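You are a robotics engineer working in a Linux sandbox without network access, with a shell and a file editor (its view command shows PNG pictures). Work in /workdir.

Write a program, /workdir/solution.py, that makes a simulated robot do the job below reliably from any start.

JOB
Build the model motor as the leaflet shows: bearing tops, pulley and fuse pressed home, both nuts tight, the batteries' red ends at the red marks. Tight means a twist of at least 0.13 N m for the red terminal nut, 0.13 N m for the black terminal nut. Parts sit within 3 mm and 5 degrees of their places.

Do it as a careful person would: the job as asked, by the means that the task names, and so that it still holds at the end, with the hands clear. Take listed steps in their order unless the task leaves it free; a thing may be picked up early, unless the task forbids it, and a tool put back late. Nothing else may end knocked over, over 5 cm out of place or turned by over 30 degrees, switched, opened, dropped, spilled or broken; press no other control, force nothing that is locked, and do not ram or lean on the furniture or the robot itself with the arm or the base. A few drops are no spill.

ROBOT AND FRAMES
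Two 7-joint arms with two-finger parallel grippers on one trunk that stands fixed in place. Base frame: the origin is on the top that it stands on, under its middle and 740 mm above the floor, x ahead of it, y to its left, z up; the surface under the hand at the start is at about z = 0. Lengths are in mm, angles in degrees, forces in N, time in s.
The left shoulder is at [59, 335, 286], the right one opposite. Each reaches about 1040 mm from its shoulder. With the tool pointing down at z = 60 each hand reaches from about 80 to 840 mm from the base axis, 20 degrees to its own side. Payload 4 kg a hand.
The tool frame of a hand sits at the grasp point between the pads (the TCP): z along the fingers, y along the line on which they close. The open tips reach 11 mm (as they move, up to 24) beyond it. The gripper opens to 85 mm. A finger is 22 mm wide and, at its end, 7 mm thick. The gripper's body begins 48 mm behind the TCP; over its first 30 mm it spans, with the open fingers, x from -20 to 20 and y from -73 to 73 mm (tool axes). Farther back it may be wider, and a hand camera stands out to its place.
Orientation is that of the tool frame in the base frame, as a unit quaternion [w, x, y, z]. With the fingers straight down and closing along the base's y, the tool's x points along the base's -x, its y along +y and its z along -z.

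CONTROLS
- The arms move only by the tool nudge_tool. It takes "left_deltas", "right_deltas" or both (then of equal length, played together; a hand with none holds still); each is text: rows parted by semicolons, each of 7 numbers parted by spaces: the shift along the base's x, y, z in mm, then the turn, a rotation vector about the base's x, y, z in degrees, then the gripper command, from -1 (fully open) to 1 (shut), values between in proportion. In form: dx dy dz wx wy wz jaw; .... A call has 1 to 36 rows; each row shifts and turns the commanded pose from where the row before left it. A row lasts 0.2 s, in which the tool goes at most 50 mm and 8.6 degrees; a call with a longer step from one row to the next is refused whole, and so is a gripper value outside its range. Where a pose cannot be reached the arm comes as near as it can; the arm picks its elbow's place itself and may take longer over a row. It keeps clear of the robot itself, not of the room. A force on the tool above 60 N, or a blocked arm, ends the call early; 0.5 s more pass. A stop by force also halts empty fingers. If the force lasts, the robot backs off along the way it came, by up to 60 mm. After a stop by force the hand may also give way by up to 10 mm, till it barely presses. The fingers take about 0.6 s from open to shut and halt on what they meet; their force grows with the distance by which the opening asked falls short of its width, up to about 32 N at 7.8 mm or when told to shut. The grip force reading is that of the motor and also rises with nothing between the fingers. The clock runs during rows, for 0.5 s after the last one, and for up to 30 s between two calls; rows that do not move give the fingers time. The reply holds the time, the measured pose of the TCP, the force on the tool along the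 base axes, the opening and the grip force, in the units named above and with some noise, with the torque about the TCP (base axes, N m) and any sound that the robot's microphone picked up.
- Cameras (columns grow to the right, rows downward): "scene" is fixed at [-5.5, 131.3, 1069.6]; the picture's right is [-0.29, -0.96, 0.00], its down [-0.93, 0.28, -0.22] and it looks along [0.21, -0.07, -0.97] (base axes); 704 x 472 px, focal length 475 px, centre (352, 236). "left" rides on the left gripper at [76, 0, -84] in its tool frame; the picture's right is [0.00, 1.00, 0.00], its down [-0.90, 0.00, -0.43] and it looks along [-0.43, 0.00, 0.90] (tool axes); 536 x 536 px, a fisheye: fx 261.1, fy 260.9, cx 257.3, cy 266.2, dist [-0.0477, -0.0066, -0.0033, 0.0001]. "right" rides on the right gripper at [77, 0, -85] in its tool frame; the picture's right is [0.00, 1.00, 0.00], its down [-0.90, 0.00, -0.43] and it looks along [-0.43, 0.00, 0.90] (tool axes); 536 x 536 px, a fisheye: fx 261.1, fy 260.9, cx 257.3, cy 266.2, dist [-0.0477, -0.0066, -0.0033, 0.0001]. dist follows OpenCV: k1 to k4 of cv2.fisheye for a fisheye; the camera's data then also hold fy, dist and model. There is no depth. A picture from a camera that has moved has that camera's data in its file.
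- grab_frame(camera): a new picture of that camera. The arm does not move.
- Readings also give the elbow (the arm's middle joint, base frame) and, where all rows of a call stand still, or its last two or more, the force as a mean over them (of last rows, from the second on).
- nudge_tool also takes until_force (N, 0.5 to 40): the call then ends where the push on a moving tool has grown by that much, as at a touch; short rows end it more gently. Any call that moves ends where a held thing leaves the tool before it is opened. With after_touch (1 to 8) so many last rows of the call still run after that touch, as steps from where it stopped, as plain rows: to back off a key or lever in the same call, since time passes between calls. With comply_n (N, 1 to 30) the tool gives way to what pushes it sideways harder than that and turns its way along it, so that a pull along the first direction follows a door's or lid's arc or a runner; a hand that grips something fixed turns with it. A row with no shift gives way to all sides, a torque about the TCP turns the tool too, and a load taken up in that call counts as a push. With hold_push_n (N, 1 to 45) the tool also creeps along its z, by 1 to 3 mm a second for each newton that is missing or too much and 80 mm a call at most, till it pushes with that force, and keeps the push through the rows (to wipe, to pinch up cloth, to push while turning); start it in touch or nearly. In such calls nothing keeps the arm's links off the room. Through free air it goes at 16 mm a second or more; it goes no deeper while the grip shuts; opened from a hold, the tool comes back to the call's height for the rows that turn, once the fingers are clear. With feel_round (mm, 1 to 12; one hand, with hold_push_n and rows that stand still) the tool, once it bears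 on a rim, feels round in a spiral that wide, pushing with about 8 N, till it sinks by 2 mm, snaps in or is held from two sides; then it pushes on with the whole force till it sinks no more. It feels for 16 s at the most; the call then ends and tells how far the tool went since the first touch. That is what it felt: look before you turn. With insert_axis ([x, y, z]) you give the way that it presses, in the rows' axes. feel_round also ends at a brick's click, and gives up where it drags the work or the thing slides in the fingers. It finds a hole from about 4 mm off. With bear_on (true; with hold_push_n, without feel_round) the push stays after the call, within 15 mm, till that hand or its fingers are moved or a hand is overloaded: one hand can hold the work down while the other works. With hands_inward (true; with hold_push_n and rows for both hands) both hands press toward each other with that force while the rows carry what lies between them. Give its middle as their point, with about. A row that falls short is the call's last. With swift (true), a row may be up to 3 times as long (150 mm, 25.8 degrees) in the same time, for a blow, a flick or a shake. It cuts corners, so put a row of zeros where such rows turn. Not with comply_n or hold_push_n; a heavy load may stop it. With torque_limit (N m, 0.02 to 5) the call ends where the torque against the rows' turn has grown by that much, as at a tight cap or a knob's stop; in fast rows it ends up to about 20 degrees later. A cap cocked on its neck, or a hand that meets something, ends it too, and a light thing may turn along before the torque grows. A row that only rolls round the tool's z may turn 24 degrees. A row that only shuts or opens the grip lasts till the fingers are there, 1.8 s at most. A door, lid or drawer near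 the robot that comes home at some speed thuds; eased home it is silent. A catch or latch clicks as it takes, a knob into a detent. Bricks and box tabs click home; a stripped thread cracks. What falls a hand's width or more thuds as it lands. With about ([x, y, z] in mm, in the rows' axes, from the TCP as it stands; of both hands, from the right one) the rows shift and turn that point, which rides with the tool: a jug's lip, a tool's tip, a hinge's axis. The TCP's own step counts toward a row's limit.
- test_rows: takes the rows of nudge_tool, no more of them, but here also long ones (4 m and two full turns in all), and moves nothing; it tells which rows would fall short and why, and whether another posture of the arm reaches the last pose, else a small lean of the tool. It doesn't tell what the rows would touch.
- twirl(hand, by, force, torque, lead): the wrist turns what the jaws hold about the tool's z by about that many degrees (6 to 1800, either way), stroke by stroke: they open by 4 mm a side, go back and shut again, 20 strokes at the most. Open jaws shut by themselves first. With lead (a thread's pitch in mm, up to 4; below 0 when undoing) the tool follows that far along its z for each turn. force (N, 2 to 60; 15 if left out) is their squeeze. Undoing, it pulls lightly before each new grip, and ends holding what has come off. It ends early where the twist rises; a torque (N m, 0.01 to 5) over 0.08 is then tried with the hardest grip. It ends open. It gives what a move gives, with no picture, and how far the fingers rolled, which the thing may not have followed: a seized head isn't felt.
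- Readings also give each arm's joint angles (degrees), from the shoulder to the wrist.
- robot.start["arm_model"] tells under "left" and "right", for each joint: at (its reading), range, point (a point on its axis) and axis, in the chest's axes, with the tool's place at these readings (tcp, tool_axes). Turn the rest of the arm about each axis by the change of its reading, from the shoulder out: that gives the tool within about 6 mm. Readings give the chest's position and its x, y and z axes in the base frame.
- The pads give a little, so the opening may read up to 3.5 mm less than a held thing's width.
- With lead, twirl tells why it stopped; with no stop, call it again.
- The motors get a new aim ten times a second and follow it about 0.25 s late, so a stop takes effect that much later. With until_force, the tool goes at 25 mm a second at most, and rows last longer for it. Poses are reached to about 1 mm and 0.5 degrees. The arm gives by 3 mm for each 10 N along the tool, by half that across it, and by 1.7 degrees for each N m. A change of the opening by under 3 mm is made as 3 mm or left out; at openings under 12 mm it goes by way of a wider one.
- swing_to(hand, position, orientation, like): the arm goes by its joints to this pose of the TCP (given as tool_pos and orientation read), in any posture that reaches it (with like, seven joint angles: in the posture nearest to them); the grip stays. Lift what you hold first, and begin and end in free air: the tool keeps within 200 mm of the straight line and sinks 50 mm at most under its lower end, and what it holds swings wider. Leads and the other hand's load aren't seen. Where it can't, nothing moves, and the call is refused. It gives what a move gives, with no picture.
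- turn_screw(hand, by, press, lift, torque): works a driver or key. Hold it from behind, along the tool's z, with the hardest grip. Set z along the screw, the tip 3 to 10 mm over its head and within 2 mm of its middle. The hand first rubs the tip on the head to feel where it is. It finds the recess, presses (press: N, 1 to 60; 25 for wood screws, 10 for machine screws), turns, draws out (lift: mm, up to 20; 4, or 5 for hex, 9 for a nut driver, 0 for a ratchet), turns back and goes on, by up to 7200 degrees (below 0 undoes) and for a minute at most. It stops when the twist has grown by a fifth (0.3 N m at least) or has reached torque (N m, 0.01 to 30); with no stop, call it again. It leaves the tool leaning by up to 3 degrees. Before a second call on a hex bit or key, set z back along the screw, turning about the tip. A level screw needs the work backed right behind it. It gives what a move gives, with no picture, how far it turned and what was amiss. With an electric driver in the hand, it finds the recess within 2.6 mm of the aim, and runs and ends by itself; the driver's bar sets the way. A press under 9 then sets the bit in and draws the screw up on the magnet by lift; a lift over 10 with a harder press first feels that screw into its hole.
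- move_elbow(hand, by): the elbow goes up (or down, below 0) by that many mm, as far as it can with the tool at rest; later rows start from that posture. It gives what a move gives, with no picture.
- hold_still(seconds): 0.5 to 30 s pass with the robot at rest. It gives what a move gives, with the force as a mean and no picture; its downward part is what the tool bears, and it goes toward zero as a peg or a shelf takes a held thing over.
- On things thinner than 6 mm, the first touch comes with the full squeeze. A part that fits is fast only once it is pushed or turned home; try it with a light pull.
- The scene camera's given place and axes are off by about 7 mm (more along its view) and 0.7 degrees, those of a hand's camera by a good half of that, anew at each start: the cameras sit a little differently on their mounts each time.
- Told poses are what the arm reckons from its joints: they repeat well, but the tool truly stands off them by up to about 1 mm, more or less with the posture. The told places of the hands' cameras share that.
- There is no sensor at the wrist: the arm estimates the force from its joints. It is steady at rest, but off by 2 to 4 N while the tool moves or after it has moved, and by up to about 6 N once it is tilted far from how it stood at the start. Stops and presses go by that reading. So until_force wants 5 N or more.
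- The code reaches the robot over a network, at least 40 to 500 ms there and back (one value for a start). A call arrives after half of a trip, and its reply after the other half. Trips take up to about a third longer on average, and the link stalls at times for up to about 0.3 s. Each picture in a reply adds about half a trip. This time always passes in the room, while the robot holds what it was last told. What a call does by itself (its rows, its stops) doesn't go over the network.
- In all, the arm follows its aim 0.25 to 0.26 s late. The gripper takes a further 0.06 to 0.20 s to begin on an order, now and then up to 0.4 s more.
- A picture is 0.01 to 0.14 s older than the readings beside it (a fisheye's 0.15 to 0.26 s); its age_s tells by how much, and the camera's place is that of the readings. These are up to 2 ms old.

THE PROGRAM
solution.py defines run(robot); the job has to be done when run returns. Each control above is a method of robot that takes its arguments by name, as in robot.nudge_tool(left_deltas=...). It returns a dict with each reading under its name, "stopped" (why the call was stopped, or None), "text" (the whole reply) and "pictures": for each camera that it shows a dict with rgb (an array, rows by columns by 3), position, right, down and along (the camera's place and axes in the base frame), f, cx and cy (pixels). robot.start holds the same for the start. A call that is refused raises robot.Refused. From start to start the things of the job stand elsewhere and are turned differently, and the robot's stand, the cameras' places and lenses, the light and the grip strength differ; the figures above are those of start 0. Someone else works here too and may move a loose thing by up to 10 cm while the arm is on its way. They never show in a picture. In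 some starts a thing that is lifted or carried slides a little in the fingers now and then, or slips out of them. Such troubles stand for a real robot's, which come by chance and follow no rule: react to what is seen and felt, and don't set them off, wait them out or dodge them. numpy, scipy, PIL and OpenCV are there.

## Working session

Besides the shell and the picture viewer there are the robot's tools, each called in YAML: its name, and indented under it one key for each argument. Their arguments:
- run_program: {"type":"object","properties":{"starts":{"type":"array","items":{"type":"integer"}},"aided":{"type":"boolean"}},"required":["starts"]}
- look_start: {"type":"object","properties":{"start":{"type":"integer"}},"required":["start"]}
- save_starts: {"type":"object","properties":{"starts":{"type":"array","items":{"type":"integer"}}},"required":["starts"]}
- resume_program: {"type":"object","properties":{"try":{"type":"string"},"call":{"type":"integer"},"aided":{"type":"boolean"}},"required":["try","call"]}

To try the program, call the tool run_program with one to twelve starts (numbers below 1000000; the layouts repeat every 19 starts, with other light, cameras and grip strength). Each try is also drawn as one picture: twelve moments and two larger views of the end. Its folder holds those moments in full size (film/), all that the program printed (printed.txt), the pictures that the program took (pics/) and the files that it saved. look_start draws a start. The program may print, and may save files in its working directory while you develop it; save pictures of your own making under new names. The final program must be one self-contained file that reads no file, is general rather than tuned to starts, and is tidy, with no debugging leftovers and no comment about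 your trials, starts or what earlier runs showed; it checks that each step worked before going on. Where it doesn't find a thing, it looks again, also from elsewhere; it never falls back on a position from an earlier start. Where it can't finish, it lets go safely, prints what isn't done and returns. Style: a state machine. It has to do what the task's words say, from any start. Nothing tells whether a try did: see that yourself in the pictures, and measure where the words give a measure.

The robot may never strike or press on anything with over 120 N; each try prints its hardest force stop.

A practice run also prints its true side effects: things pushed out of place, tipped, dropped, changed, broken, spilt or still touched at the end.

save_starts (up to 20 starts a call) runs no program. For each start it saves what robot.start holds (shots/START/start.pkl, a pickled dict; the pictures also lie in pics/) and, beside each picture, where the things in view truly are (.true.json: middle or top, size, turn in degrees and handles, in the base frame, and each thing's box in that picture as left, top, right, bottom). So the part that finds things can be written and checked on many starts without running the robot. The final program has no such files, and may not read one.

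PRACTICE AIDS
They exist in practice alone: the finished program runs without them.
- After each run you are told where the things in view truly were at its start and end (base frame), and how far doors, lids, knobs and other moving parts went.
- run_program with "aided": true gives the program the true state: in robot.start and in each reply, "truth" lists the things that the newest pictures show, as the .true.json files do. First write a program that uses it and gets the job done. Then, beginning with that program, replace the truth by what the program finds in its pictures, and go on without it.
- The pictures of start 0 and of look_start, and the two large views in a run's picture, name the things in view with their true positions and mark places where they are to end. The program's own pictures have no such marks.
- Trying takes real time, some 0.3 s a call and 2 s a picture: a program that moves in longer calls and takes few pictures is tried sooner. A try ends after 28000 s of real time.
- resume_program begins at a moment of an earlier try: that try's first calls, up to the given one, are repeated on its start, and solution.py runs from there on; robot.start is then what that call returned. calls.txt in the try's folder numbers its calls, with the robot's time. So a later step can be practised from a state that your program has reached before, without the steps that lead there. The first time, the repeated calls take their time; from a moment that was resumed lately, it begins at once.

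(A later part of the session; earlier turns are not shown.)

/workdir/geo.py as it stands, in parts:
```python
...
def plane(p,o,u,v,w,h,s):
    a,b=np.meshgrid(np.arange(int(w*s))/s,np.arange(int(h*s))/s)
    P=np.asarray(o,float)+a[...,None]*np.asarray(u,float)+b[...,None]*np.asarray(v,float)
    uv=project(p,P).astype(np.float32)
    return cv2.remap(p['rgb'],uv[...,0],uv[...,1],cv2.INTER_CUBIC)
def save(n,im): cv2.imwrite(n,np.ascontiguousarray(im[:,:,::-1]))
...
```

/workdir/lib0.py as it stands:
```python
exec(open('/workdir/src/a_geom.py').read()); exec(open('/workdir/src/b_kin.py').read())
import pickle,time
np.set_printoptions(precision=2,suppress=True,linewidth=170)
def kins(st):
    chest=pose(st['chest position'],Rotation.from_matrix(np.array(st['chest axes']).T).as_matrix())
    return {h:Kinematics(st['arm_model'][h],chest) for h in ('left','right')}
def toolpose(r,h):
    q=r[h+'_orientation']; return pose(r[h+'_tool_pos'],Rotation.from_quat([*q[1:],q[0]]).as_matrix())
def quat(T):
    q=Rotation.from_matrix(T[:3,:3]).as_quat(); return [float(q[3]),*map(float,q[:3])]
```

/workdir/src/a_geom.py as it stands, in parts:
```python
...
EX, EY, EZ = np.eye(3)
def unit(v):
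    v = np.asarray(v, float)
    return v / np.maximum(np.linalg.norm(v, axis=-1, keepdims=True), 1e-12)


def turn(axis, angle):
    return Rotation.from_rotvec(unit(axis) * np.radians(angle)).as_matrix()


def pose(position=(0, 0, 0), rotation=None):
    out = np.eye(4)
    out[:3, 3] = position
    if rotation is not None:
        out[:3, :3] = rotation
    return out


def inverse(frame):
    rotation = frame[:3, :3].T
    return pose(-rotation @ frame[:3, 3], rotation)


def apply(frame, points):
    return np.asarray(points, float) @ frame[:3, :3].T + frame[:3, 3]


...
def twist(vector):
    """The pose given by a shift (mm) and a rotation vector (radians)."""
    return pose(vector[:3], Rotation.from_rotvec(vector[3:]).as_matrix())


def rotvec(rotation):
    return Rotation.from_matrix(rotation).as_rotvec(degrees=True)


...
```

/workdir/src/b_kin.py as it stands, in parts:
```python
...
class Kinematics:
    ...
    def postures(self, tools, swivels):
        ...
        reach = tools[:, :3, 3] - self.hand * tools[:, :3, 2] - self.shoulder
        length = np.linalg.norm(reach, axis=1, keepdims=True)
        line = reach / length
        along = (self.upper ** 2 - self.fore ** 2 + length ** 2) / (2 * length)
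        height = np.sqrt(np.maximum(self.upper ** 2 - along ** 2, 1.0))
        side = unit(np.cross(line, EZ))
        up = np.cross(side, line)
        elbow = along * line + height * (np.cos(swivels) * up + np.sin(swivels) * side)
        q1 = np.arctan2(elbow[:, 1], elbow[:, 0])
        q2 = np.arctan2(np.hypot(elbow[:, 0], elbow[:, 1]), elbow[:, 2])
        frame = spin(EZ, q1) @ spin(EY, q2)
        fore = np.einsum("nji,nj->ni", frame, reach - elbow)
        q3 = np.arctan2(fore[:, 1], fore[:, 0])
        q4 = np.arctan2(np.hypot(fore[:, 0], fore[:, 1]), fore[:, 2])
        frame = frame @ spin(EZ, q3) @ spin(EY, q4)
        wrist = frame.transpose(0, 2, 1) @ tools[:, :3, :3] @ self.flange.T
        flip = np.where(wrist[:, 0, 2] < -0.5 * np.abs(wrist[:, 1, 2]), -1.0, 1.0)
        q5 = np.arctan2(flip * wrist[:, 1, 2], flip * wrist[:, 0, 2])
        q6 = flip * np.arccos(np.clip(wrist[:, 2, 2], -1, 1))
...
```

```bash
cd /workdir; head -52 runs/007_start17/printed.txt | sed 's/stopped in row \([0-9]*\).*got/STOP\1/' | cut -c1-220
```

```text
swing right dt 3.1 dq 52 [-0.45 -0.08 -0.47  0.09  0.02 -0.11  0.19] [0.73 0.28] None
swing right dt 5.3 dq 90 [-0.65  0.11 -0.97 -0.09  0.42  0.08 -0.6 ] [0.44 0.3 ] None
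swing right dt 5.2 dq 91 [-1.87  0.21 -2.46 -0.3   0.81  0.39 -1.08] [0.46 0.41] None
swing right dt 1.3 dq 12 [-2.87 -0.   -3.2  -0.02  0.31 -0.17 -0.42] [0.7  0.23] None
refused it found no way there; nothing moved [-11.9   6.1  -3.1 111.3   0.3  62.4   8.7] [ 166.97    0.53 -177.39  118.44    0.04   62.08   15.61]
swing right dt 1.4 dq 13 [-2.54  0.07 -2.52 -0.09  0.11  0.02 -0.07] [0.4  0.11] None
swing left dt 2.3 dq 37 [-2.64  0.16 -2.78 -0.22  0.41  0.16 -0.27] [0.42 0.26] None
swing left dt 9.8 dq 180 [ 2.34 -0.04  2.92  0.07 -0.79 -0.04  1.35] [0.36 0.34] None
swing left dt 6.8 dq 121 [ 3.95 -0.05  4.42  0.18 -0.69  0.06  0.84] [0.45 0.15] None
swing left dt 15.7 dq 299 [-2.94 -0.04 -3.28  0.08  0.51 -0.24 -0.57] [0.33 0.16] None
swing left dt 16.9 dq 326 [ 0.39  4.18  4.31 -0.19 -4.05  3.01  5.58] [0.33 0.38] None
swing left dt 9.5 dq 175 [-0.73 -0.01 -1.41  0.11  0.77 -0.04 -0.8 ] [0.45 0.16] None
swing left dt 7.0 dq 125 [ 0.15  0.07  0.44 -0.02 -0.29 -0.06  0.36] [0.86 0.14] None
swing left dt 4.5 dq 85 [-0.35  0.05 -0.48 -0.16  0.28  0.21 -0.24] [0.62 0.11] None
89.8 [420.3, -0.1, 100.4] [-0.001, -0.001, 1.0, 0.0] [344.   -0.6 185.7] [ 42.82   0.09 -90.36] [2.9, 1.2, 0.2]
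91.0 [420.3, -0.1, 100.4] [-0.001, -0.001, 1.0, 0.0] [344.   -0.6 185.7] [ 42.82   0.09 -90.36] [2.9, 1.2, 0.2]
92.1 [420.3, -0.1, 100.4] [-0.001, -0.001, 1.0, 0.0] [344.1  -0.5 185.7] [ 42.82   0.09 -90.36] [2.9, 1.2, 0.2]
93.2 [420.3, -0.1, 100.4] [-0.001, -0.001, 1.0, 0.0] [344.1  -0.6 185.7] [ 42.82   0.09 -90.36] [2.9, 1.3, 0.2]
0.3 0 0 0 0 0 -1 | 94.1 [420.3, -0.1, 100.4] [2.9, 1.2, 0.1] 85.2 0.1 None 0.24
0.3 0 0 0 0 0 -1 | 94.8 [420.3, -0.1, 100.4] [2.9, 1.2, 0.2] 85.2 0.1 None 0.23
0.3 0 0 0 0 0 -1 | 95.6 [420.3, -0.1, 100.4] [2.9, 1.3, 0.1] 85.2 0.1 None 0.22
-0.3 0 0 0 0 0 -1 | 96.3 [420.3, -0.1, 100.4] [2.9, 1.3, 0.2] 85.2 0.0 None 0.48
-0.3 0 0 0 0 0 -1 | 97.1 [420.3, -0.1, 100.4] [2.9, 1.3, 0.2] 85.2 0.1 None 0.22
0 0.5 0 0 0 0 -1 | 97.8 [420.3, -0.1, 100.4] [2.9, 1.3, 0.1] 85.2 0.1 None 0.23
0 0.5 0 0 0 0 -1 | 98.6 [420.3, 1.0, 100.4] [2.7, 1.4, -0.1] 85.2 0.1 None 0.21
0 -1 0 0 0 0 -1 | 99.3 [420.4, -0.3, 100.6] [1.8, 1.1, 0.1] 85.2 0.0 None 0.22
0 0 0 0 0 0 -1 | 100.1 [420.3, -0.1, 100.4] [1.9, 1.1, 0.0] 85.2 0.0 None 0.24
0 0 0 0 0 0 -1 | 100.8 [420.3, -0.2, 100.5] [1.9, 1.1, 0.0] 85.2 0.1 None 0.24
0 0 -30 0 0 0 -1;0 0 - | 101.8 [420.5, 0.1, 39.4] [-0.5, 1.2, 0.8] 85.2 0.1 None 0.58
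0 0 0 0 0 0 -1 | 102.5 [420.4, 0.1, 39.8] [-0.3, 1.1, 0.8] 85.2 0.0 None 0.25
0 0 -2 0 0 0 -1;0 0 -2 | 106.7 [420.9, -0.1, 10.7] [-0.1, 0.8, -0.2] 85.2 0.2 STOP18 1.11
   held [420.9, -0.1, 10.7] [0.0, 0.7, -0.5]
0 0 24.3 0 0 0 -1 | 108.5 [420.3, 0.2, 34.8] [2.1, -0.3, -0.5] 85.2 0.0 None 0.27
0 0 0 0 0 0 -0.5 | 109.5 [420.4, 0.2, 34.6] [2.1, -0.3, -0.4] 64.5 0.0 None 0.28
0 0 -2 0 0 0 -0.5;0 0  | 112.3 [420.4, -0.3, 17.5] [0.5, -0.8, 0.9] 64.5 0.1 STOP11 0.81
   held [420.5, -0.4, 17.5] [0.6, -0.8, 0.7]
0 0 17.5 0 0 0 -0.5 | 114.1 [420.0, -0.2, 34.8] [1.1, -0.2, 0.1] 64.5 0.1 None 0.43
0 0 0 0 0 0 0 | 115.0 [420.0, -0.3, 34.8] [1.2, -0.5, 0.0] 42.5 0.1 None 0.29
0 0 -2 0 0 0 0;0 0 -2  | 117.5 [420.5, -0.1, 22.1] [1.7, 1.1, 0.7] 42.5 0.1 STOP9 0.71
   held [420.7, -0.1, 22.1] [1.8, 1.1, 0.4]
0 0 12.899999999999999 | 119.3 [420.3, 0.3, 35.2] [2.6, -0.4, -1.0] 42.5 0.1 None 0.27
0 0 0 0 0 0 0.3 | 120.2 [420.3, 0.3, 34.9] [2.7, -0.4, -1.0] 30.5 0.0 None 0.28
0 0 -2 0 0 0 0.3;0 0 - | 122.5 [420.4, -0.2, 23.5] [1.3, 0.1, 0.9] 30.5 0.2 STOP8 0.85
   held [420.5, -0.2, 23.5] [1.4, 0.0, 0.6]
0 0 11.5 0 0 0 0.3 | 124.3 [420.1, 0.5, 34.6] [1.4, 1.8, 0.1] 30.5 0.0 None 0.26
0 0 0 0 0 0 0.6 | 125.2 [420.1, 0.5, 34.5] [1.4, 1.9, 0.0] 17.2 0.1 None 0.26
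0 0 -2 0 0 0 0.6;0 0 - | 127.4 [420.6, -0.0, 24.0] [1.4, 0.4, 1.8] 17.2 0.1 STOP8 0.57
   held [420.7, -0.1, 24.0] [1.6, 0.4, 1.3]
0 0 11.0 0 0 0 0.6 | 129.2 [420.3, 0.5, 35.2] [2.4, -1.1, -0.1] 17.2 0.1 None 0.25
0 0 0 0 0 0 1 | 130.1 [420.3, 0.5, 35.1] [2.4, -1.1, -0.2] 0.0 20.2 None 0.30
0 0 -2 0 0 0 1;0 0 -2  | 132.4 [420.4, 0.3, 23.7] [2.0, -1.1, 1.6] 0.0 20.4 STOP9 0.73
   held [420.6, 0.1, 23.7] [2.1, -1.2, 1.2]
```

```bash
cd /workdir; python3 -c "
from lib0 import *
import glob
for h in ('left','right'):
    O=[];A=[];J=[]
    for f in sorted(glob.glob('runs/005_start17/*.pkl')):
        p=pickle.load(open(f,'rb'))
        if p['hand']!=h: continue
        Rc=np.array([p['right'],p['down'],p['along']]).T
        q=p['q'];R=Rotation.from_quat([*q[1:],q[0]]).as_matrix()
        O.append(Rc.T@(p['tcp']-p['position']));A.append(rotvec(R.T@Rc@turn(EZ,-90)@turn(EY,25.4)));J.append(p['tcp']-p['position']-0)
    O=np.array(O);A=np.array(A)
    print(O.mean(0),O.std(0),A.mean(0),A.std(0)); print(np.hstack([O-O.mean(0),A-A.mean(0)])[:12])
"
```

```text
[  0.07  32.7  110.14] [0.26 0.2  0.22] [-0.02 -0.08 -0.03] [0.04 0.05 0.05]
[[ 0.1  -0.16  0.01 -0.03  0.04 -0.02]
 [ 0.31 -0.01  0.18 -0.01 -0.1   0.01]
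 [-0.14  0.27  0.1   0.04 -0.02  0.05]
 [-0.23  0.15  0.26 -0.01 -0.1  -0.02]
 [-0.58  0.08 -0.06  0.05 -0.09  0.07]
 [-0.3   0.01 -0.34 -0.01  0.06  0.02]
 [-0.42 -0.34 -0.09  0.05 -0.01  0.04]
 [ 0.18 -0.27  0.12 -0.05 -0.03 -0.01]
 [ 0.32 -0.13 -0.61 -0.06 -0.02  0.  ]
 [ 0.   -0.02  0.19  0.03 -0.02 -0.04]
 [ 0.1   0.27  0.54  0.04 -0.02 -0.04]
 [ 0.25  0.4   0.19 -0.   -0.04 -0.05]]
[  0.01  32.32 109.85] [0.27 0.22 0.17] [-0.02 -0.03 -0.04] [0.05 0.04 0.04]
[[ 0.1   0.03 -0.1   0.03  0.02  0.03]
 [ 0.19 -0.05 -0.14  0.02  0.03  0.04]
 [-0.43  0.21 -0.36 -0.   -0.02 -0.04]
 [-0.39  0.07 -0.08 -0.01 -0.03 -0.01]
 [ 0.38 -0.2  -0.08  0.    0.01 -0.02]
 [ 0.25 -0.13  0.01 -0.01  0.05  0.06]
 [ 0.16 -0.3  -0.22  0.01 -0.    0.06]
 [ 0.16 -0.3  -0.22  0.01 -0.    0.06]
 [ 0.27 -0.12 -0.12  0.01 -0.01  0.11]
 [ 0.03 -0.2  -0.03 -0.03  0.05 -0.04]
 [ 0.38 -0.28  0.06 -0.04 -0.03 -0.06]
 [-0.28 -0.02 -0.12 -0.05  0.07 -0.01]]
```

```bash
cd /workdir; python3 - <<'EOF'
s=open('src/b_kin.py').read()
s=s.replace("""        q1 = np.arctan2(elbow[:, 1], elbow[:, 0])
        q2 = np.arctan2(np.hypot(elbow[:, 0], elbow[:, 1]), elbow[:, 2])
""","""        ahead = np.where((elbow[:, :2] * line[:, :2]).sum(1) < 0, -1.0, 1.0)
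        q1 = np.arctan2(ahead * elbow[:, 1], ahead * elbow[:, 0])
        q2 = np.arctan2(ahead * np.hypot(elbow[:, 0], elbow[:, 1]), elbow[:, 2])
""")
open('src/b_kin.py','w').write(s)
EOF
cat > src/c_shape.py <<'EOF'


# ---------------------------------------------------------------------------
# Solid models: unions of boxes and cylinders, with their edges and skin
# ---------------------------------------------------------------------------

def ticks(low, high, spacing):
    count = max(1, int(round((high - low) / spacing)))
    return low + (np.arange(count) + 0.5) * (high - low) / count


class Box:
    """A box between the given x, y and z bounds; its upright edges may be rounded."""

    def __init__(self, x, y, z, colour, corner=0.0):
        self.low, self.high = np.sort(np.array([x, y, z], float), axis=1).T
        self.colour, self.corner = colour, corner

    def contains(self, points):
        inside = ((points > self.low) & (points < self.high)).all(-1)
        if self.corner:
            out = np.maximum(self.low + self.corner - points, points - self.high + self.corner)
            inside &= np.linalg.norm(np.maximum(out[..., :2], 0), axis=-1) < self.corner
        return inside

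    def edges(self, spacing):
        """Rows of (point, normal of one face, normal of the other)."""
        rows, eye, ends = [], np.eye(3), (self.low, self.high)
        for a in range(2 if self.corner else 3):
            b, c = (a + 1) % 3, (a + 2) % 3
            for i, j in np.ndindex(2, 2):
                for t in ticks(self.low[a] + self.corner, self.high[a] - self.corner, spacing):
                    rows.append([eye[a] * t + eye[b] * ends[i][b] + eye[c] * ends[j][c],
                                 eye[b] * (2 * i - 1), eye[c] * (2 * j - 1)])
        if self.corner:
            middle, half = (self.low + self.high) / 2, (self.high - self.low) / 2
            for angle in ticks(0, 2 * np.pi, np.pi / 4):
                out = np.array([np.cos(angle), np.sin(angle), 0])
                point = middle + np.sign(out) * (half - self.corner) + out * self.corner
                rows += [[point + EZ * half * side, out, EZ * side] for side in (-1, 1)]
        return rows

    def skin(self, spacing):
        """Rows of (point, normal)."""
        rows, eye = [], np.eye(3)
        for a in range(3):
            b, c = (a + 1) % 3, (a + 2) % 3
            for u in ticks(self.low[b], self.high[b], spacing):
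                for v in ticks(self.low[c], self.high[c], spacing):
                    rows += [[eye[a] * end[a] + eye[b] * u + eye[c] * v, eye[a] * side]
                             for end, side in ((self.low, -1), (self.high, 1))]
        return rows


class Cylinder:
    """A cylinder along the x, y or z axis (0, 1 or 2) through a point; a bore is only a rim."""

    def __init__(self, axis, span, radius, colour, through=(0, 0, 0), bore=0.0):
        self.axis, self.radius, self.colour, self.bore = axis, radius, colour, bore
        self.across = [(axis + 1) % 3, (axis + 2) % 3]
        self.middle = np.array(through, float)
        self.middle[axis] = np.mean(span)
        half = np.full(3, float(radius))
        half[axis] = abs(span[1] - span[0]) / 2
        self.low, self.high = self.middle - half, self.middle + half

    def contains(self, points):
        radial = np.linalg.norm((points - self.middle)[..., self.across], axis=-1)
        along = points[..., self.axis]
        return (radial < self.radius) & (along > self.low[self.axis]) & (along < self.high[self.axis])

    def spokes(self, radius, spacing):
        angles = ticks(0, 2 * np.pi, min(spacing / radius, 0.8))
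        out = np.zeros((len(angles), 3))
        out[:, self.across] = np.column_stack([np.cos(angles), np.sin(angles)])
        return out

    def faces(self):
        axis = np.eye(3)[self.axis]
        return [(self.middle + axis * (self.high - self.middle) * side, axis * side) for side in (-1, 1)]

    def edges(self, spacing):
        return [[centre + out * self.radius, out, normal]
                for centre, normal in self.faces() for out in self.spokes(self.radius, spacing)]

    def skin(self, spacing):
        axis = np.eye(3)[self.axis]
        rows = [[self.middle + axis * (t - self.middle[self.axis]) + out * self.radius, out]
                for t in ticks(self.low[self.axis], self.high[self.axis], spacing)
                for out in self.spokes(self.radius, spacing)]
        return rows + [[centre + out * radius, normal] for centre, normal in self.faces()
                       for radius in ticks(self.bore, self.radius, spacing)
                       for out in self.spokes(radius, spacing)]

    def flanks(self, eye, spacing):
        """Points and normals on the two lines where sight from the eye grazes the cylinder."""
        axis = np.eye(3)[self.axis]
        toward = (eye - self.middle) * (1 - axis)
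        cosine = min(self.radius / max(np.linalg.norm(toward), 1e-6), 1.0)
        toward = unit(toward)
        sideways = np.cross(axis, toward) * np.sqrt(1 - cosine ** 2)
        along = ticks(self.low[self.axis], self.high[self.axis], spacing) - self.middle[self.axis]
        normals = np.repeat([cosine * toward + sideways, cosine * toward - sideways], len(along), 0)
        return self.middle + np.tile(along, 2)[:, None] * axis + self.radius * normals, normals


def walls(centre, inner, thickness, z, colour):
    """The four walls round a rectangular pocket."""
    (x, y), a, b = centre, inner[0] / 2, inner[1] / 2
    t = thickness
    return ([Box((x + s * a, x + s * (a + t)), (y - b, y + b), z, colour) for s in (-1, 1)]
            + [Box((x - a - t, x + a + t), (y + s * b, y + s * (b + t)), z, colour) for s in (-1, 1)])


def ring(centre, radius, normal, spacing=1.5):
    """Rows of (point, outward direction, face normal) for a circle on a face."""
    circle = Cylinder(int(np.argmax(np.abs(normal))), (0, 0), radius, None)
    return [[np.array(centre, float) + out * radius, out, np.array(normal, float)]
            for out in circle.spokes(radius, spacing)]


class Shape:
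    """A union of solids, with sample points on its edges and on its skin."""

    def __init__(self, solids, marks=(), spacing=2.0):
        self.solids, self.spacing = solids, spacing
        self.cylinders = [s for s in solids if isinstance(s, Cylinder)]
        self.boxes = np.array([[s.low + 0.3 * s.corner * (EX + EY), s.high - 0.3 * s.corner * (EX + EY)]
                               for s in solids if isinstance(s, Box)]).reshape(-1, 2, 3)
        self.low = np.min([s.low for s in solids], axis=0)
        self.high = np.max([s.high for s in solids], axis=0)
        self.middle = (self.low + self.high) / 2
        self.radius = float(np.linalg.norm(self.high - self.middle))
        marks = list(marks) + [row for s in self.cylinders if s.bore for centre, normal in s.faces()
                               for row in ring(centre, s.bore, normal)]
        self.sample_edges(marks)
        self.sample_skin()

    def owner(self, points):
        """Index of the solid that holds each point, or -1."""
        found = np.full(points.shape[:-1], -1)
        for i, solid in enumerate(self.solids):
            found[solid.contains(points)] = i
        return found

    def sample_edges(self, marks):
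        rows = [s.edges(self.spacing) for s in self.solids]
        index = np.repeat(np.arange(len(rows)), [len(r) for r in rows])
        point, first, second = np.array(sum(rows, [])).transpose(1, 0, 2)
        a, b, c = (self.owner(point + 0.1 * side) for side in (first - second, second - first, first + second))
        colours = np.array([s.colour for s in self.solids] + [""])
        convex = (a < 0) & (b < 0) & (c < 0)
        concave = (c >= 0) & ((a < 0) != (b < 0))
        seam = (c < 0) & ((a < 0) != (b < 0)) & (np.maximum(a, b) > index)
        seam &= colours[np.maximum(a, b)] != colours[index]
        free = (first + second) * (c < 0)[:, None] + (first - second) * ((a < 0) * 1 - (b < 0))[:, None]
        keep = convex | concave | seam
        point, first, second, free, convex, index = (v[keep] for v in (point, first, second, free, convex, index))
        if marks:
            extra = np.array(marks).transpose(1, 0, 2)
            point, first, second, free = (np.vstack(v) for v in zip((point, first, second, free), (*extra, extra[2])))
            convex, index = np.append(convex, [False] * len(marks)), np.append(index, [-1] * len(marks))
        self.edge, self.first, self.second, self.convex = point, first, second, convex
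        self.free, self.edge_colour = unit(free), colours[index]

    def sample_skin(self):
        rows = [s.skin(1.5 * self.spacing) for s in self.solids]
        colours = np.repeat([s.colour for s in self.solids], [len(r) for r in rows])
        point, normal = np.array(sum(rows, [])).transpose(1, 0, 2)
        keep = (self.owner(point + 0.1 * normal) < 0) & (self.owner(point - 0.1 * normal) >= 0)
        self.skin, self.skin_normal, self.skin_colour = point[keep], normal[keep], colours[keep]

    def hides(self, eye, points, margin=0.0):
        """Which points are hidden from the eye by this shape, grown by a margin."""
        way = points - eye
        way[np.abs(way) < 1e-9] = 1e-9
        enter, leave = np.zeros((len(way), len(self.boxes))), np.ones((len(way), len(self.boxes)))
        for k in range(3):
            a = (self.boxes[:, 0, k] - margin - eye[k]) / way[:, k, None]
            b = (self.boxes[:, 1, k] + margin - eye[k]) / way[:, k, None]
            enter, leave = np.maximum(enter, np.minimum(a, b)), np.minimum(leave, np.maximum(a, b))
        hidden = (enter < leave).any(1)
        for s in self.cylinders:
            start, flat = (eye - s.middle)[s.across], way[:, s.across]
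            square = (flat ** 2).sum(1)
            nearest = -(flat @ start) / square
            half = np.sqrt(np.maximum(nearest ** 2 - (start @ start - (s.radius + margin) ** 2) / square, 0))
            a = (s.low[s.axis] - margin - eye[s.axis]) / way[:, s.axis]
            b = (s.high[s.axis] + margin - eye[s.axis]) / way[:, s.axis]
            enter = np.maximum(np.maximum(nearest - half, np.minimum(a, b)), 0)
            hidden |= enter < np.minimum(np.minimum(nearest + half, np.maximum(a, b)), 1)
        return hidden

    def outline(self, eye):
        """The edge samples seen from the eye: points, tangents, outward directions, colours,
        and whether they lie on the silhouette."""
        sight = unit(eye - self.edge)
        facing = (self.first * sight).sum(1), (self.second * sight).sum(1)
        point, free, tangent = [self.edge], [self.free], [np.cross(self.first, self.second)]
        colour, grazed = [self.edge_colour], [self.convex & (facing[0] * facing[1] < 0)]
        for s in self.cylinders:
            flank, normal = s.flanks(eye, self.spacing)
            point.append(flank)
            free.append(normal)
            tangent.append(np.tile(np.eye(3)[s.axis], (len(flank), 1)))
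            colour.append(np.full(len(flank), s.colour))
            grazed.append(np.ones(len(flank), bool))
        point, free, tangent, colour, grazed = map(np.concatenate, (point, free, tangent, colour, grazed))
        seen = ~self.hides(eye, point + 0.1 * free)
        point, free, tangent, colour, grazed = (v[seen] for v in (point, free, tangent, colour, grazed))
        out = unit(np.cross(tangent, point - eye))
        out *= np.where((out * free).sum(1) < 0, -1.0, 1.0)[:, None]
        grazed[grazed] = ~self.hides(eye, eye + 3 * (point + 0.6 * out - eye)[grazed])
        return point, tangent, out, colour, grazed

    def distance(self, points):
        """Distance of points from the shape, negative inside."""
        best = np.full(len(points), np.inf)
        for s in self.solids:
            out = np.maximum(s.low - points, points - s.high)
            if isinstance(s, Cylinder):
                radial = np.linalg.norm((points - s.middle)[:, s.across], axis=1) - s.radius
                out = np.column_stack([radial, out[:, s.axis]])
            best = np.minimum(best, np.linalg.norm(np.maximum(out, 0), axis=1) + np.minimum(out.max(1), 0))
        return best
EOF
cat > lib1.py <<'EOF'
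for f in ('a_geom','b_kin','c_shape'): exec(open(f'/workdir/src/{f}.py').read())
import pickle,time,geo,glob
from lib0 import kins,toolpose,quat
from scipy.optimize import least_squares
from scipy.ndimage import map_coordinates
def L(run,n): return pickle.load(open(glob.glob(f'/workdir/runs/{run}*/{n}.pkl')[0],'rb'))
def campose(p): return pose(p['position'],Rotation.from_matrix(np.array([p['right'],p['down'],p['along']]).T).as_matrix())
def withpose(p,C):
    q=dict(p); q['position']=C[:3,3]; q['right'],q['down'],q['along']=C[:3,:3].T; return q
def overlay(p,items,T,w,n=600):
    """zoomed view around T with outlines of (shape,pose) items"""
    T=np.asarray(T,float); a=unit(T-p['position']); u=unit(np.cross(p['down'],a)); v=np.cross(a,u); u,v=-u,-v
    im=geo.plane(p,T-u*w/2-v*w/2,u,v,w,w,n/w+1e-6)[:n,:n].copy(); D=np.linalg.norm(T-p['position'])
    for sh,X in items:
        P,t,o,c,g=sh.outline(apply(inverse(X),p['position'])); P=apply(X,P)-p['position']
        P=P*(D/(P@a))[:,None]+p['position']-T
        for x,y,gg in zip(P@u*n/w+n/2,P@v*n/w+n/2,g):
            cv2.circle(im,(int(x*16),int(y*16)),18,(255,255,0) if gg else (0,255,0),-1,cv2.LINE_AA,4)
    return im
EOF
python3 -c "
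from lib1 import *
X=pose([218,10,0],turn(EZ,4))
ims=[]
for n in ('baseLt0','baseLt1','baseLt2','baseLt3'):
    p=L('005',n); ims.append(geo.plane(p,apply(X,[-115,82,10]),X[:3,0],-X[:3,1],230,164,3.5))
geo.save('tmp/a.jpg',np.vstack([np.hstack(ims[2:][::-1]),np.hstack(ims[:2])]))
"
```

```text
(no output)
```

View /workdir/tmp/a.jpg

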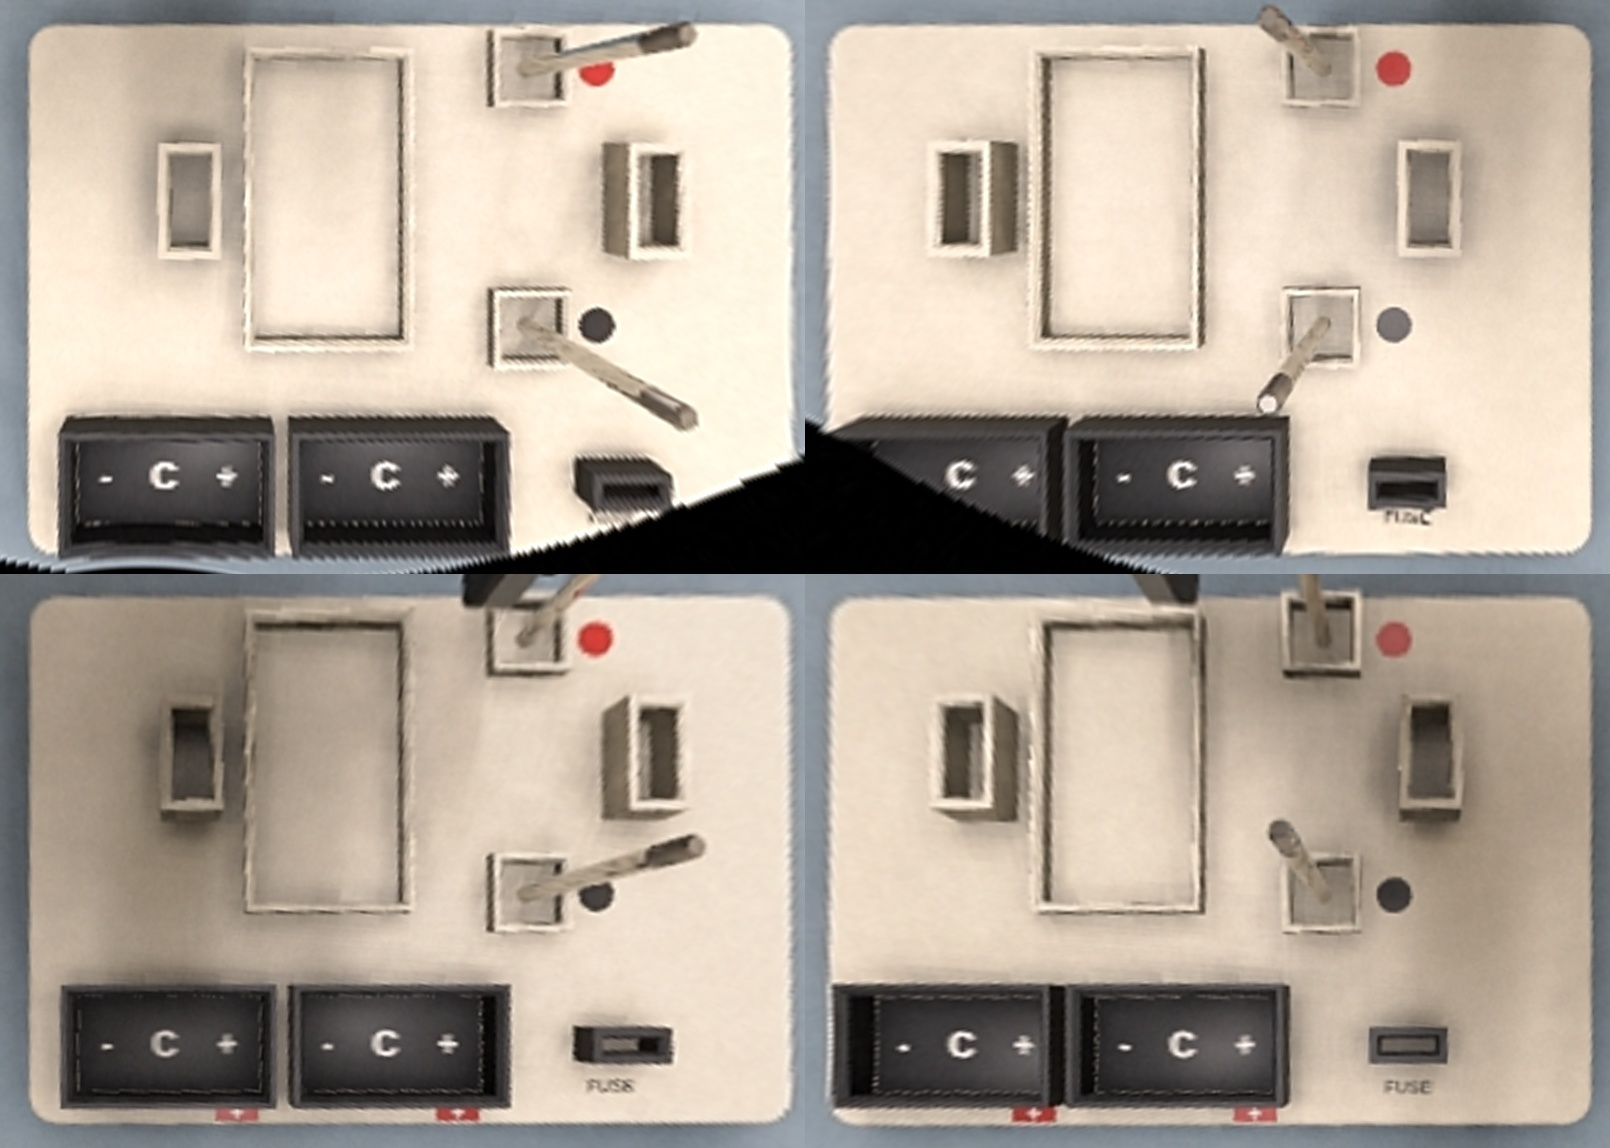

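```bash
cd /workdir; cat > src/d_view.py <<'EOF'


# ---------------------------------------------------------------------------
# Pictures, and fitting a shape's pose to the edges in them
# ---------------------------------------------------------------------------

def sample(image, pixels):
    """Bilinear look-up of an image at an array of pixel positions."""
    flat = pixels.reshape(-1, 2).astype(np.float32)
    padded = np.resize(flat, (len(flat) // 256 + 1, 256, 2))
    values = cv2.remap(image, padded, None, cv2.INTER_LINEAR, borderMode=cv2.BORDER_REPLICATE)
    values = values.reshape(-1, *image.shape[2:])[:len(flat)]
    return values.reshape(*pixels.shape[:-1], *image.shape[2:])


class View:
    """One picture, with the camera's pose and the things that may block its sight."""

    def __init__(self, picture):
        self.image = np.asarray(picture["rgb"], np.float32)
        directions = np.column_stack([picture["right"], picture["down"], picture["along"]])
        self.told = pose(picture["position"], Rotation.from_matrix(directions).as_matrix())
        self.camera = self.told
        self.focal = np.array([picture["f"], picture.get("fy", picture["f"])], float)
        self.centre = np.array([picture["cx"], picture["cy"]], float)
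        self.fisheye = picture.get("model") == "fisheye"
        self.bend = np.append(np.array(picture.get("dist", np.zeros(4)), float)[::-1], 1.0)
        self.blockers = []
        self.bleed = 0.0

    @property
    def eye(self):
        return self.camera[:3, 3]

    def project(self, points):
        local = (np.asarray(points, float) - self.eye) @ self.camera[:3, :3]
        if not self.fisheye:
            return self.centre + self.focal * local[..., :2] / np.maximum(local[..., 2:], 1e-6)
        radius = np.maximum(np.hypot(local[..., :1], local[..., 1:2]), 1e-9)
        angle = np.minimum(np.arctan2(radius, local[..., 2:]), 1.5)
        return self.centre + self.focal * local[..., :2] * angle * np.polyval(self.bend, angle ** 2) / radius

    def rays(self, pixels):
        flat = (np.asarray(pixels, float) - self.centre) / self.focal
        if not self.fisheye:
            return unit(np.concatenate([flat, np.ones_like(flat[..., :1])], -1)) @ self.camera[:3, :3].T
        bent = np.maximum(np.linalg.norm(flat, axis=-1, keepdims=True), 1e-9)
        angle = bent
        for _ in range(6):
            angle = np.minimum(bent / np.polyval(self.bend, angle ** 2), 1.5)
        return np.concatenate([flat * np.sin(angle) / bent, np.cos(angle)], -1) @ self.camera[:3, :3].T

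    def at_height(self, pixels, z):
        rays = self.rays(pixels)
        return self.eye + rays * ((z - self.eye[2]) / np.minimum(rays[..., 2:], -1e-3))

    def in_picture(self, pixels, border=8):
        size = np.array(self.image.shape[1::-1])
        inside = ((pixels > border) & (pixels < size - 1 - border)).all(-1)
        if self.fisheye:
            inside &= np.linalg.norm(pixels - self.centre, axis=-1) < 0.49 * size[0] - 2 * border
        return inside

    def sees(self, points, others=()):
        """Which points are in the picture and not behind a blocker or one of the others."""
        seen = self.in_picture(self.project(points))
        for shape, frame, margin in [*self.blockers, *others]:
            if seen.any():
                back = inverse(frame)
                seen[seen] = ~shape.hides(apply(back, self.eye), apply(back, points[seen]), margin)
        return seen


def find_edges(image, pixels, normals, reach, rising=None):
    """Look along each normal for the nearest strong edge.

    Gives its offset in pixels, its strength, and the sign of its change in brightness.
    With rising, only edges of that sign count."""
    steps = np.arange(-reach - 1.5, reach + 1.6, 0.5)
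    along = np.column_stack([-normals[:, 1], normals[:, 0]])
    line = pixels[:, None] + steps[:, None] * normals[:, None]
    profile = sum(sample(image, line + k * along[:, None]) for k in (-1, 0, 1)) / 3
    profile = profile.reshape(len(pixels), len(steps), -1)
    slope = (profile[:, 4:] + profile[:, 3:-1] - profile[:, 1:-3] - profile[:, :-4]) / 3
    strength = np.linalg.norm(slope, axis=2) if rising is None else np.maximum(rising * slope[..., 0], 0)
    before, here, after = strength[:, :-2], strength[:, 1:-1], strength[:, 2:]
    offsets = steps[3:-3]
    merit = np.where((here >= before) & (here > after), np.sqrt(here), 0) / (1 + (offsets / reach) ** 2)
    rows, best = np.arange(len(pixels)), merit.argmax(1)
    before, here, after = before[rows, best], here[rows, best], after[rows, best]
    fine = 0.25 * (before - after) / np.minimum(before - 2 * here + after, -1e-6)
    sign = np.tanh(slope[rows, best + 1].mean(1) / (0.3 * here + 1e-6))
    return offsets[best] + np.clip(fine, -0.5, 0.5), np.where(merit[rows, best] > 0, here, 0), sign


class Contour:
    """The edges of a shape that one view should show at about a given pose."""

    def __init__(self, shape, frame, view, others=(), silhouette=False):
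        point, tangent, out, colour, grazed = shape.outline(apply(inverse(frame), view.eye))
        keep = view.sees(apply(frame, point + 0.6 * out), others) & (grazed | (not silhouette))
        self.view = view
        self.point, self.tangent, self.out, self.colour, self.grazed = (
            v[keep] for v in (point, tangent, out, colour, grazed))

    def place(self, frame):
        """Points in space, their pixels, the outward normals in the picture, and the pixels
        that each point moves along its normal for a shift along x, y and z."""
        points = apply(frame, self.point)
        pixels = self.view.project(points)
        rates = (self.view.project(points[:, None] + 0.1 * np.eye(3)) - pixels[:, None]) / 0.1
        along, out = (np.einsum("nk,nkp->np", v @ frame[:3, :3].T, rates) for v in (self.tangent, self.out))
        normals = unit(np.column_stack([-along[:, 1], along[:, 0]]))
        normals *= np.where((normals * out).sum(1) < 0, -1.0, 1.0)[:, None]
        return points, pixels, normals, np.einsum("nkp,np->nk", rates, normals)
EOF
cat > dimfit.py <<'EOF'
from lib1 import *
exec(open('/workdir/src/d_view.py').read())
def measure(shape,X,view,reach,others=(),minstr=6):
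    c=Contour(shape,X,view,others)
    if len(c.point)==0: return None
    P,pix,n,rate=c.place(X)
    off,st,sg=find_edges(view.image,pix,n,reach)
    w=np.clip(st/25,0,1)*(st>minstr)
    return dict(c=c,P=P,pix=pix,n=n,rate=rate,off=off,w=w,sg=sg)
def pnp(shape,X,view,reaches=(6,4,3,2,2,2),others=()):
    b=0
    for r in reaches:
        m=measure(shape,X,view,r,others); ctr=apply(X,shape.middle)
        J=np.hstack([m['rate'],np.cross(m['P']-ctr,m['rate']),m['sg'][:,None]]); d=np.zeros(7)
        for it in range(6):
            e=m['off']-J@d; w=m['w']/(1+(e/(0.25*r))**2)
            d=np.linalg.solve(J.T@(J*w[:,None])+1e-3*np.eye(7),J.T@(w*m['off']))
        X=pose(ctr)@twist(d[:6])@pose(-ctr)@X
    return X,d[6],np.median(np.abs(e[m['w']>0.5])),(m['w']>0.5).sum()
def dimstep(make,par,free,obs,reach,posefree=True):
    """obs: list of (view,X,others). Linearises the edges in the parameters by nearest-sample matching."""
    from scipy.spatial import cKDTree
    sh=make(par); alts=[make({**par,k:par[k]+0.02}) for k in free]
    H=np.zeros((len(free),)*2); g=np.zeros(len(free)); data=[]
    for view,X,others in obs:
        m=measure(sh,X,view,reach,others)
        if m is None: continue
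        cols=[]
        for a in alts:
            p2,t2,_,_,_=a.outline(apply(inverse(X),view.eye)); dd,ii=cKDTree(np.hstack([p2,np.abs(t2)])).query(np.hstack([m['c'].point,np.abs(m['c'].tangent)]))
            dv=p2[ii]-m['c'].point; dv-=m['c'].tangent*(dv*m['c'].tangent).sum(1)[:,None]
            dv[np.linalg.norm(dv,axis=1)>0.06]=0
            cols.append(((dv@X[:3,:3].T)*m['rate']).sum(1)/0.02)
        data.append((np.array(cols).T,m))
    J=np.vstack([np.hstack([a,m['sg'][:,None]]) for a,m in data]); off=np.concatenate([m['off'] for a,m in data]); w0=np.concatenate([m['w'] for a,m in data])
    d=np.zeros(J.shape[1])
    for it in range(8):
        e=off-J@d; w=w0/(1+(e/(0.25*reach))**2); H=J.T@(J*w[:,None])+3*np.eye(len(d))
        d=np.linalg.solve(H,J.T@(w*off))
    return {**par,**{k:par[k]+v for k,v in zip(free,d)}},d[-1],np.median(np.abs(e[w0>0.5]))
EOF
cat > tmp/basefit.py <<'EOF'
import sys; sys.path.insert(0,'/workdir')
from dimfit import *
par=dict(top=11,L=108,W=75,cr=8,ay=26,yx=-23.3,ya=41.5,yb=78.5,yt=2.5,yh=4,p1=-62.5,p2=61.5,pa=11,pb=25,pt=2.5,ph=9,sx=32,s1=62.5,s2=-10.5,sa=17.5,st=2,sh=3,sr=2.5,stop=67,
  b1=-69,b2=-4.5,by=-52.5,ba=54,bb=28,bt=3,bh=9,fx=56,fy=-52.4,fa=16,fb=4,ft=2.5,fh=8,dx=52,dr=5)
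def make(p):
    g=type('P',(),p); t=g.top
    S=[Box((-g.L,g.L),(-g.W,g.W),(0,t),'cream',g.cr)]
    S+=walls((g.yx,g.ay),(g.ya,g.yb),g.yt,(t,t+g.yh),'cream')
    for x in (g.p1,g.p2): S+=walls((x,g.ay),(g.pa,g.pb),g.pt,(t,t+g.ph),'cream')
    for y in (g.s1,g.s2): S+=walls((g.sx,y),(g.sa,g.sa),g.st,(t,t+g.sh),'cream')+[Cylinder(2,(t,g.stop),g.sr,'metal',(g.sx,y,0))]
    for x in (g.b1,g.b2): S+=walls((x,g.by),(g.ba,g.bb),g.bt,(t,t+g.bh),'dark')
    S+=walls((g.fx,g.fy),(g.fa,g.fb),g.ft,(t,t+g.fh),'dark')
    return Shape(S,ring((g.dx,g.s1,t),g.dr,EZ)+ring((g.dx,g.s2,t),g.dr,EZ))
if __name__=='__main__':
    names=[f'baseL{i}' for i in range(7)]+[f'baseLt{i}' for i in range(4)]+['baseLo0','baseLo1','baseR0']
    pics=[L('005',n) for n in names]; V=[View(p) for p in pics]
    Xs=[pose([218,10,0],turn(EZ,4))]*11+[pose([226,-7,0],turn(EZ,-4))]*3
    for it,reach in enumerate((4,3,3,2.5,2,2,2,1.5,1.5)):
        sh=make(par); out=[pnp(sh,X,v,(10,8,6,4,3,2) if it==0 else (2,2)) for X,v in zip(Xs,V)]; Xs=[o[0] for o in out]
        par,b,res=dimstep(make,par,[k for k in par if k not in('L','W','cr','top')],[(v,X,()) for v,X in zip(V,Xs)],reach)
        print(it,b,res)
    print({k:round(float(v),2) for k,v in par.items()})
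    for n,o in zip(names,out): print(n,o[0][:3,3],rotvec(o[0][:3,:3]),np.round(o[1:],2))
    sh=make(par)
    geo.save('tmp/a.jpg',np.hstack([overlay(pics[i],[(sh,Xs[i])],apply(Xs[i],[10,0,10]),220,900) for i in (2,12)]))
    pickle.dump((par,names,Xs),open('tmp/basefit.pkl','wb'))
EOF
time python3 tmp/basefit.py
```

```text
0 0.06790540265921302 0.4772292460107991
1 0.05193619018395211 0.40885228111910343
2 0.0009748715417728981 0.37643348213153144
3 -0.025858531750982437 0.33989806098590686
4 -0.036781281701708586 0.3089361591637731
5 -0.04584284579085168 0.30740883233938243
6 -0.04791088852637277 0.30526636002024277
7 -0.055812067830637455 0.2843558005436335
8 -0.04789421220753559 0.2824105286051902
{'top': 11.0, 'L': 108.0, 'W': 75.0, 'cr': 8.0, 'ay': 25.98, 'yx': -23.86, 'ya': 43.37, 'yb': 80.41, 'yt': -0.04, 'yh': 2.58, 'p1': -62.24, 'p2': 62.43, 'pa': 11.07, 'pb': 25.18, 'pt': 2.65, 'ph': 10.27, 'sx': 32.23, 's1': 62.35, 's2': -10.1, 'sa': 18.79, 'st': 0.09, 'sh': 2.64, 'sr': 2.39, 'stop': 64.05, 'b1': -68.21, 'b2': -5.95, 'by': -52.32, 'ba': 54.38, 'bb': 29.83, 'bt': 1.63, 'bh': 9.79, 'fx': 56.39, 'fy': -52.32, 'fa': 16.37, 'fb': 5.14, 'ft': 2.29, 'fh': 8.65, 'dx': 52.59, 'dr': 4.92}
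baseL0 [218.24   7.7   -0.33] [-0.12  0.24  4.05] [  -0.04    0.3  1987.  ]
baseL1 [219.23   8.9   -0.22] [-0.25  0.07  4.04] [   0.04    0.29 1976.  ]
baseL2 [219.13  10.27  -0.37] [-0.35 -0.1   4.02] [  -0.02    0.25 2018.  ]
baseL3 [218.21  11.65  -0.38] [-0.12 -0.21  4.02] [  -0.04    0.24 1966.  ]
baseL4 [216.62  11.51  -0.4 ] [ 0.15 -0.28  4.01] [  -0.03    0.3  1871.  ]
baseL5 [215.72  10.69  -0.52] [ 0.25 -0.15  4.03] [  -0.11    0.31 1902.  ]
baseL6 [215.67   9.08  -0.4 ] [0.4  0.11 4.06] [  -0.18    0.29 1848.  ]
baseLt0 [219.52  10.5   -0.35] [-0.34 -0.15  4.05] [  -0.04    0.27 2005.  ]
baseLt1 [218.91  10.06  -0.  ] [-0.33 -0.09  4.08] [   0.01    0.31 1999.  ]
baseLt2 [218.82   9.95   0.27] [-0.43 -0.05  4.12] [  -0.06    0.32 1457.  ]
baseLt3 [219.58   9.89   0.18] [-0.42 -0.11  3.99] [  -0.16    0.31 1489.  ]
baseLo0 [227.97  -4.11   0.55] [-0.2   0.01 -3.68] [  -0.04    0.35 1943.  ]
baseLo1 [227.94  -9.03   0.29] [-0.03  0.29 -3.88] [   0.01    0.4  1824.  ]
baseR0 [226.45  -8.24   2.48] [-0.01 -0.03 -3.32] [  -0.      0.28 1970.  ]
real	0m56.489s
user	0m56.498s
sys	0m1.211s
```

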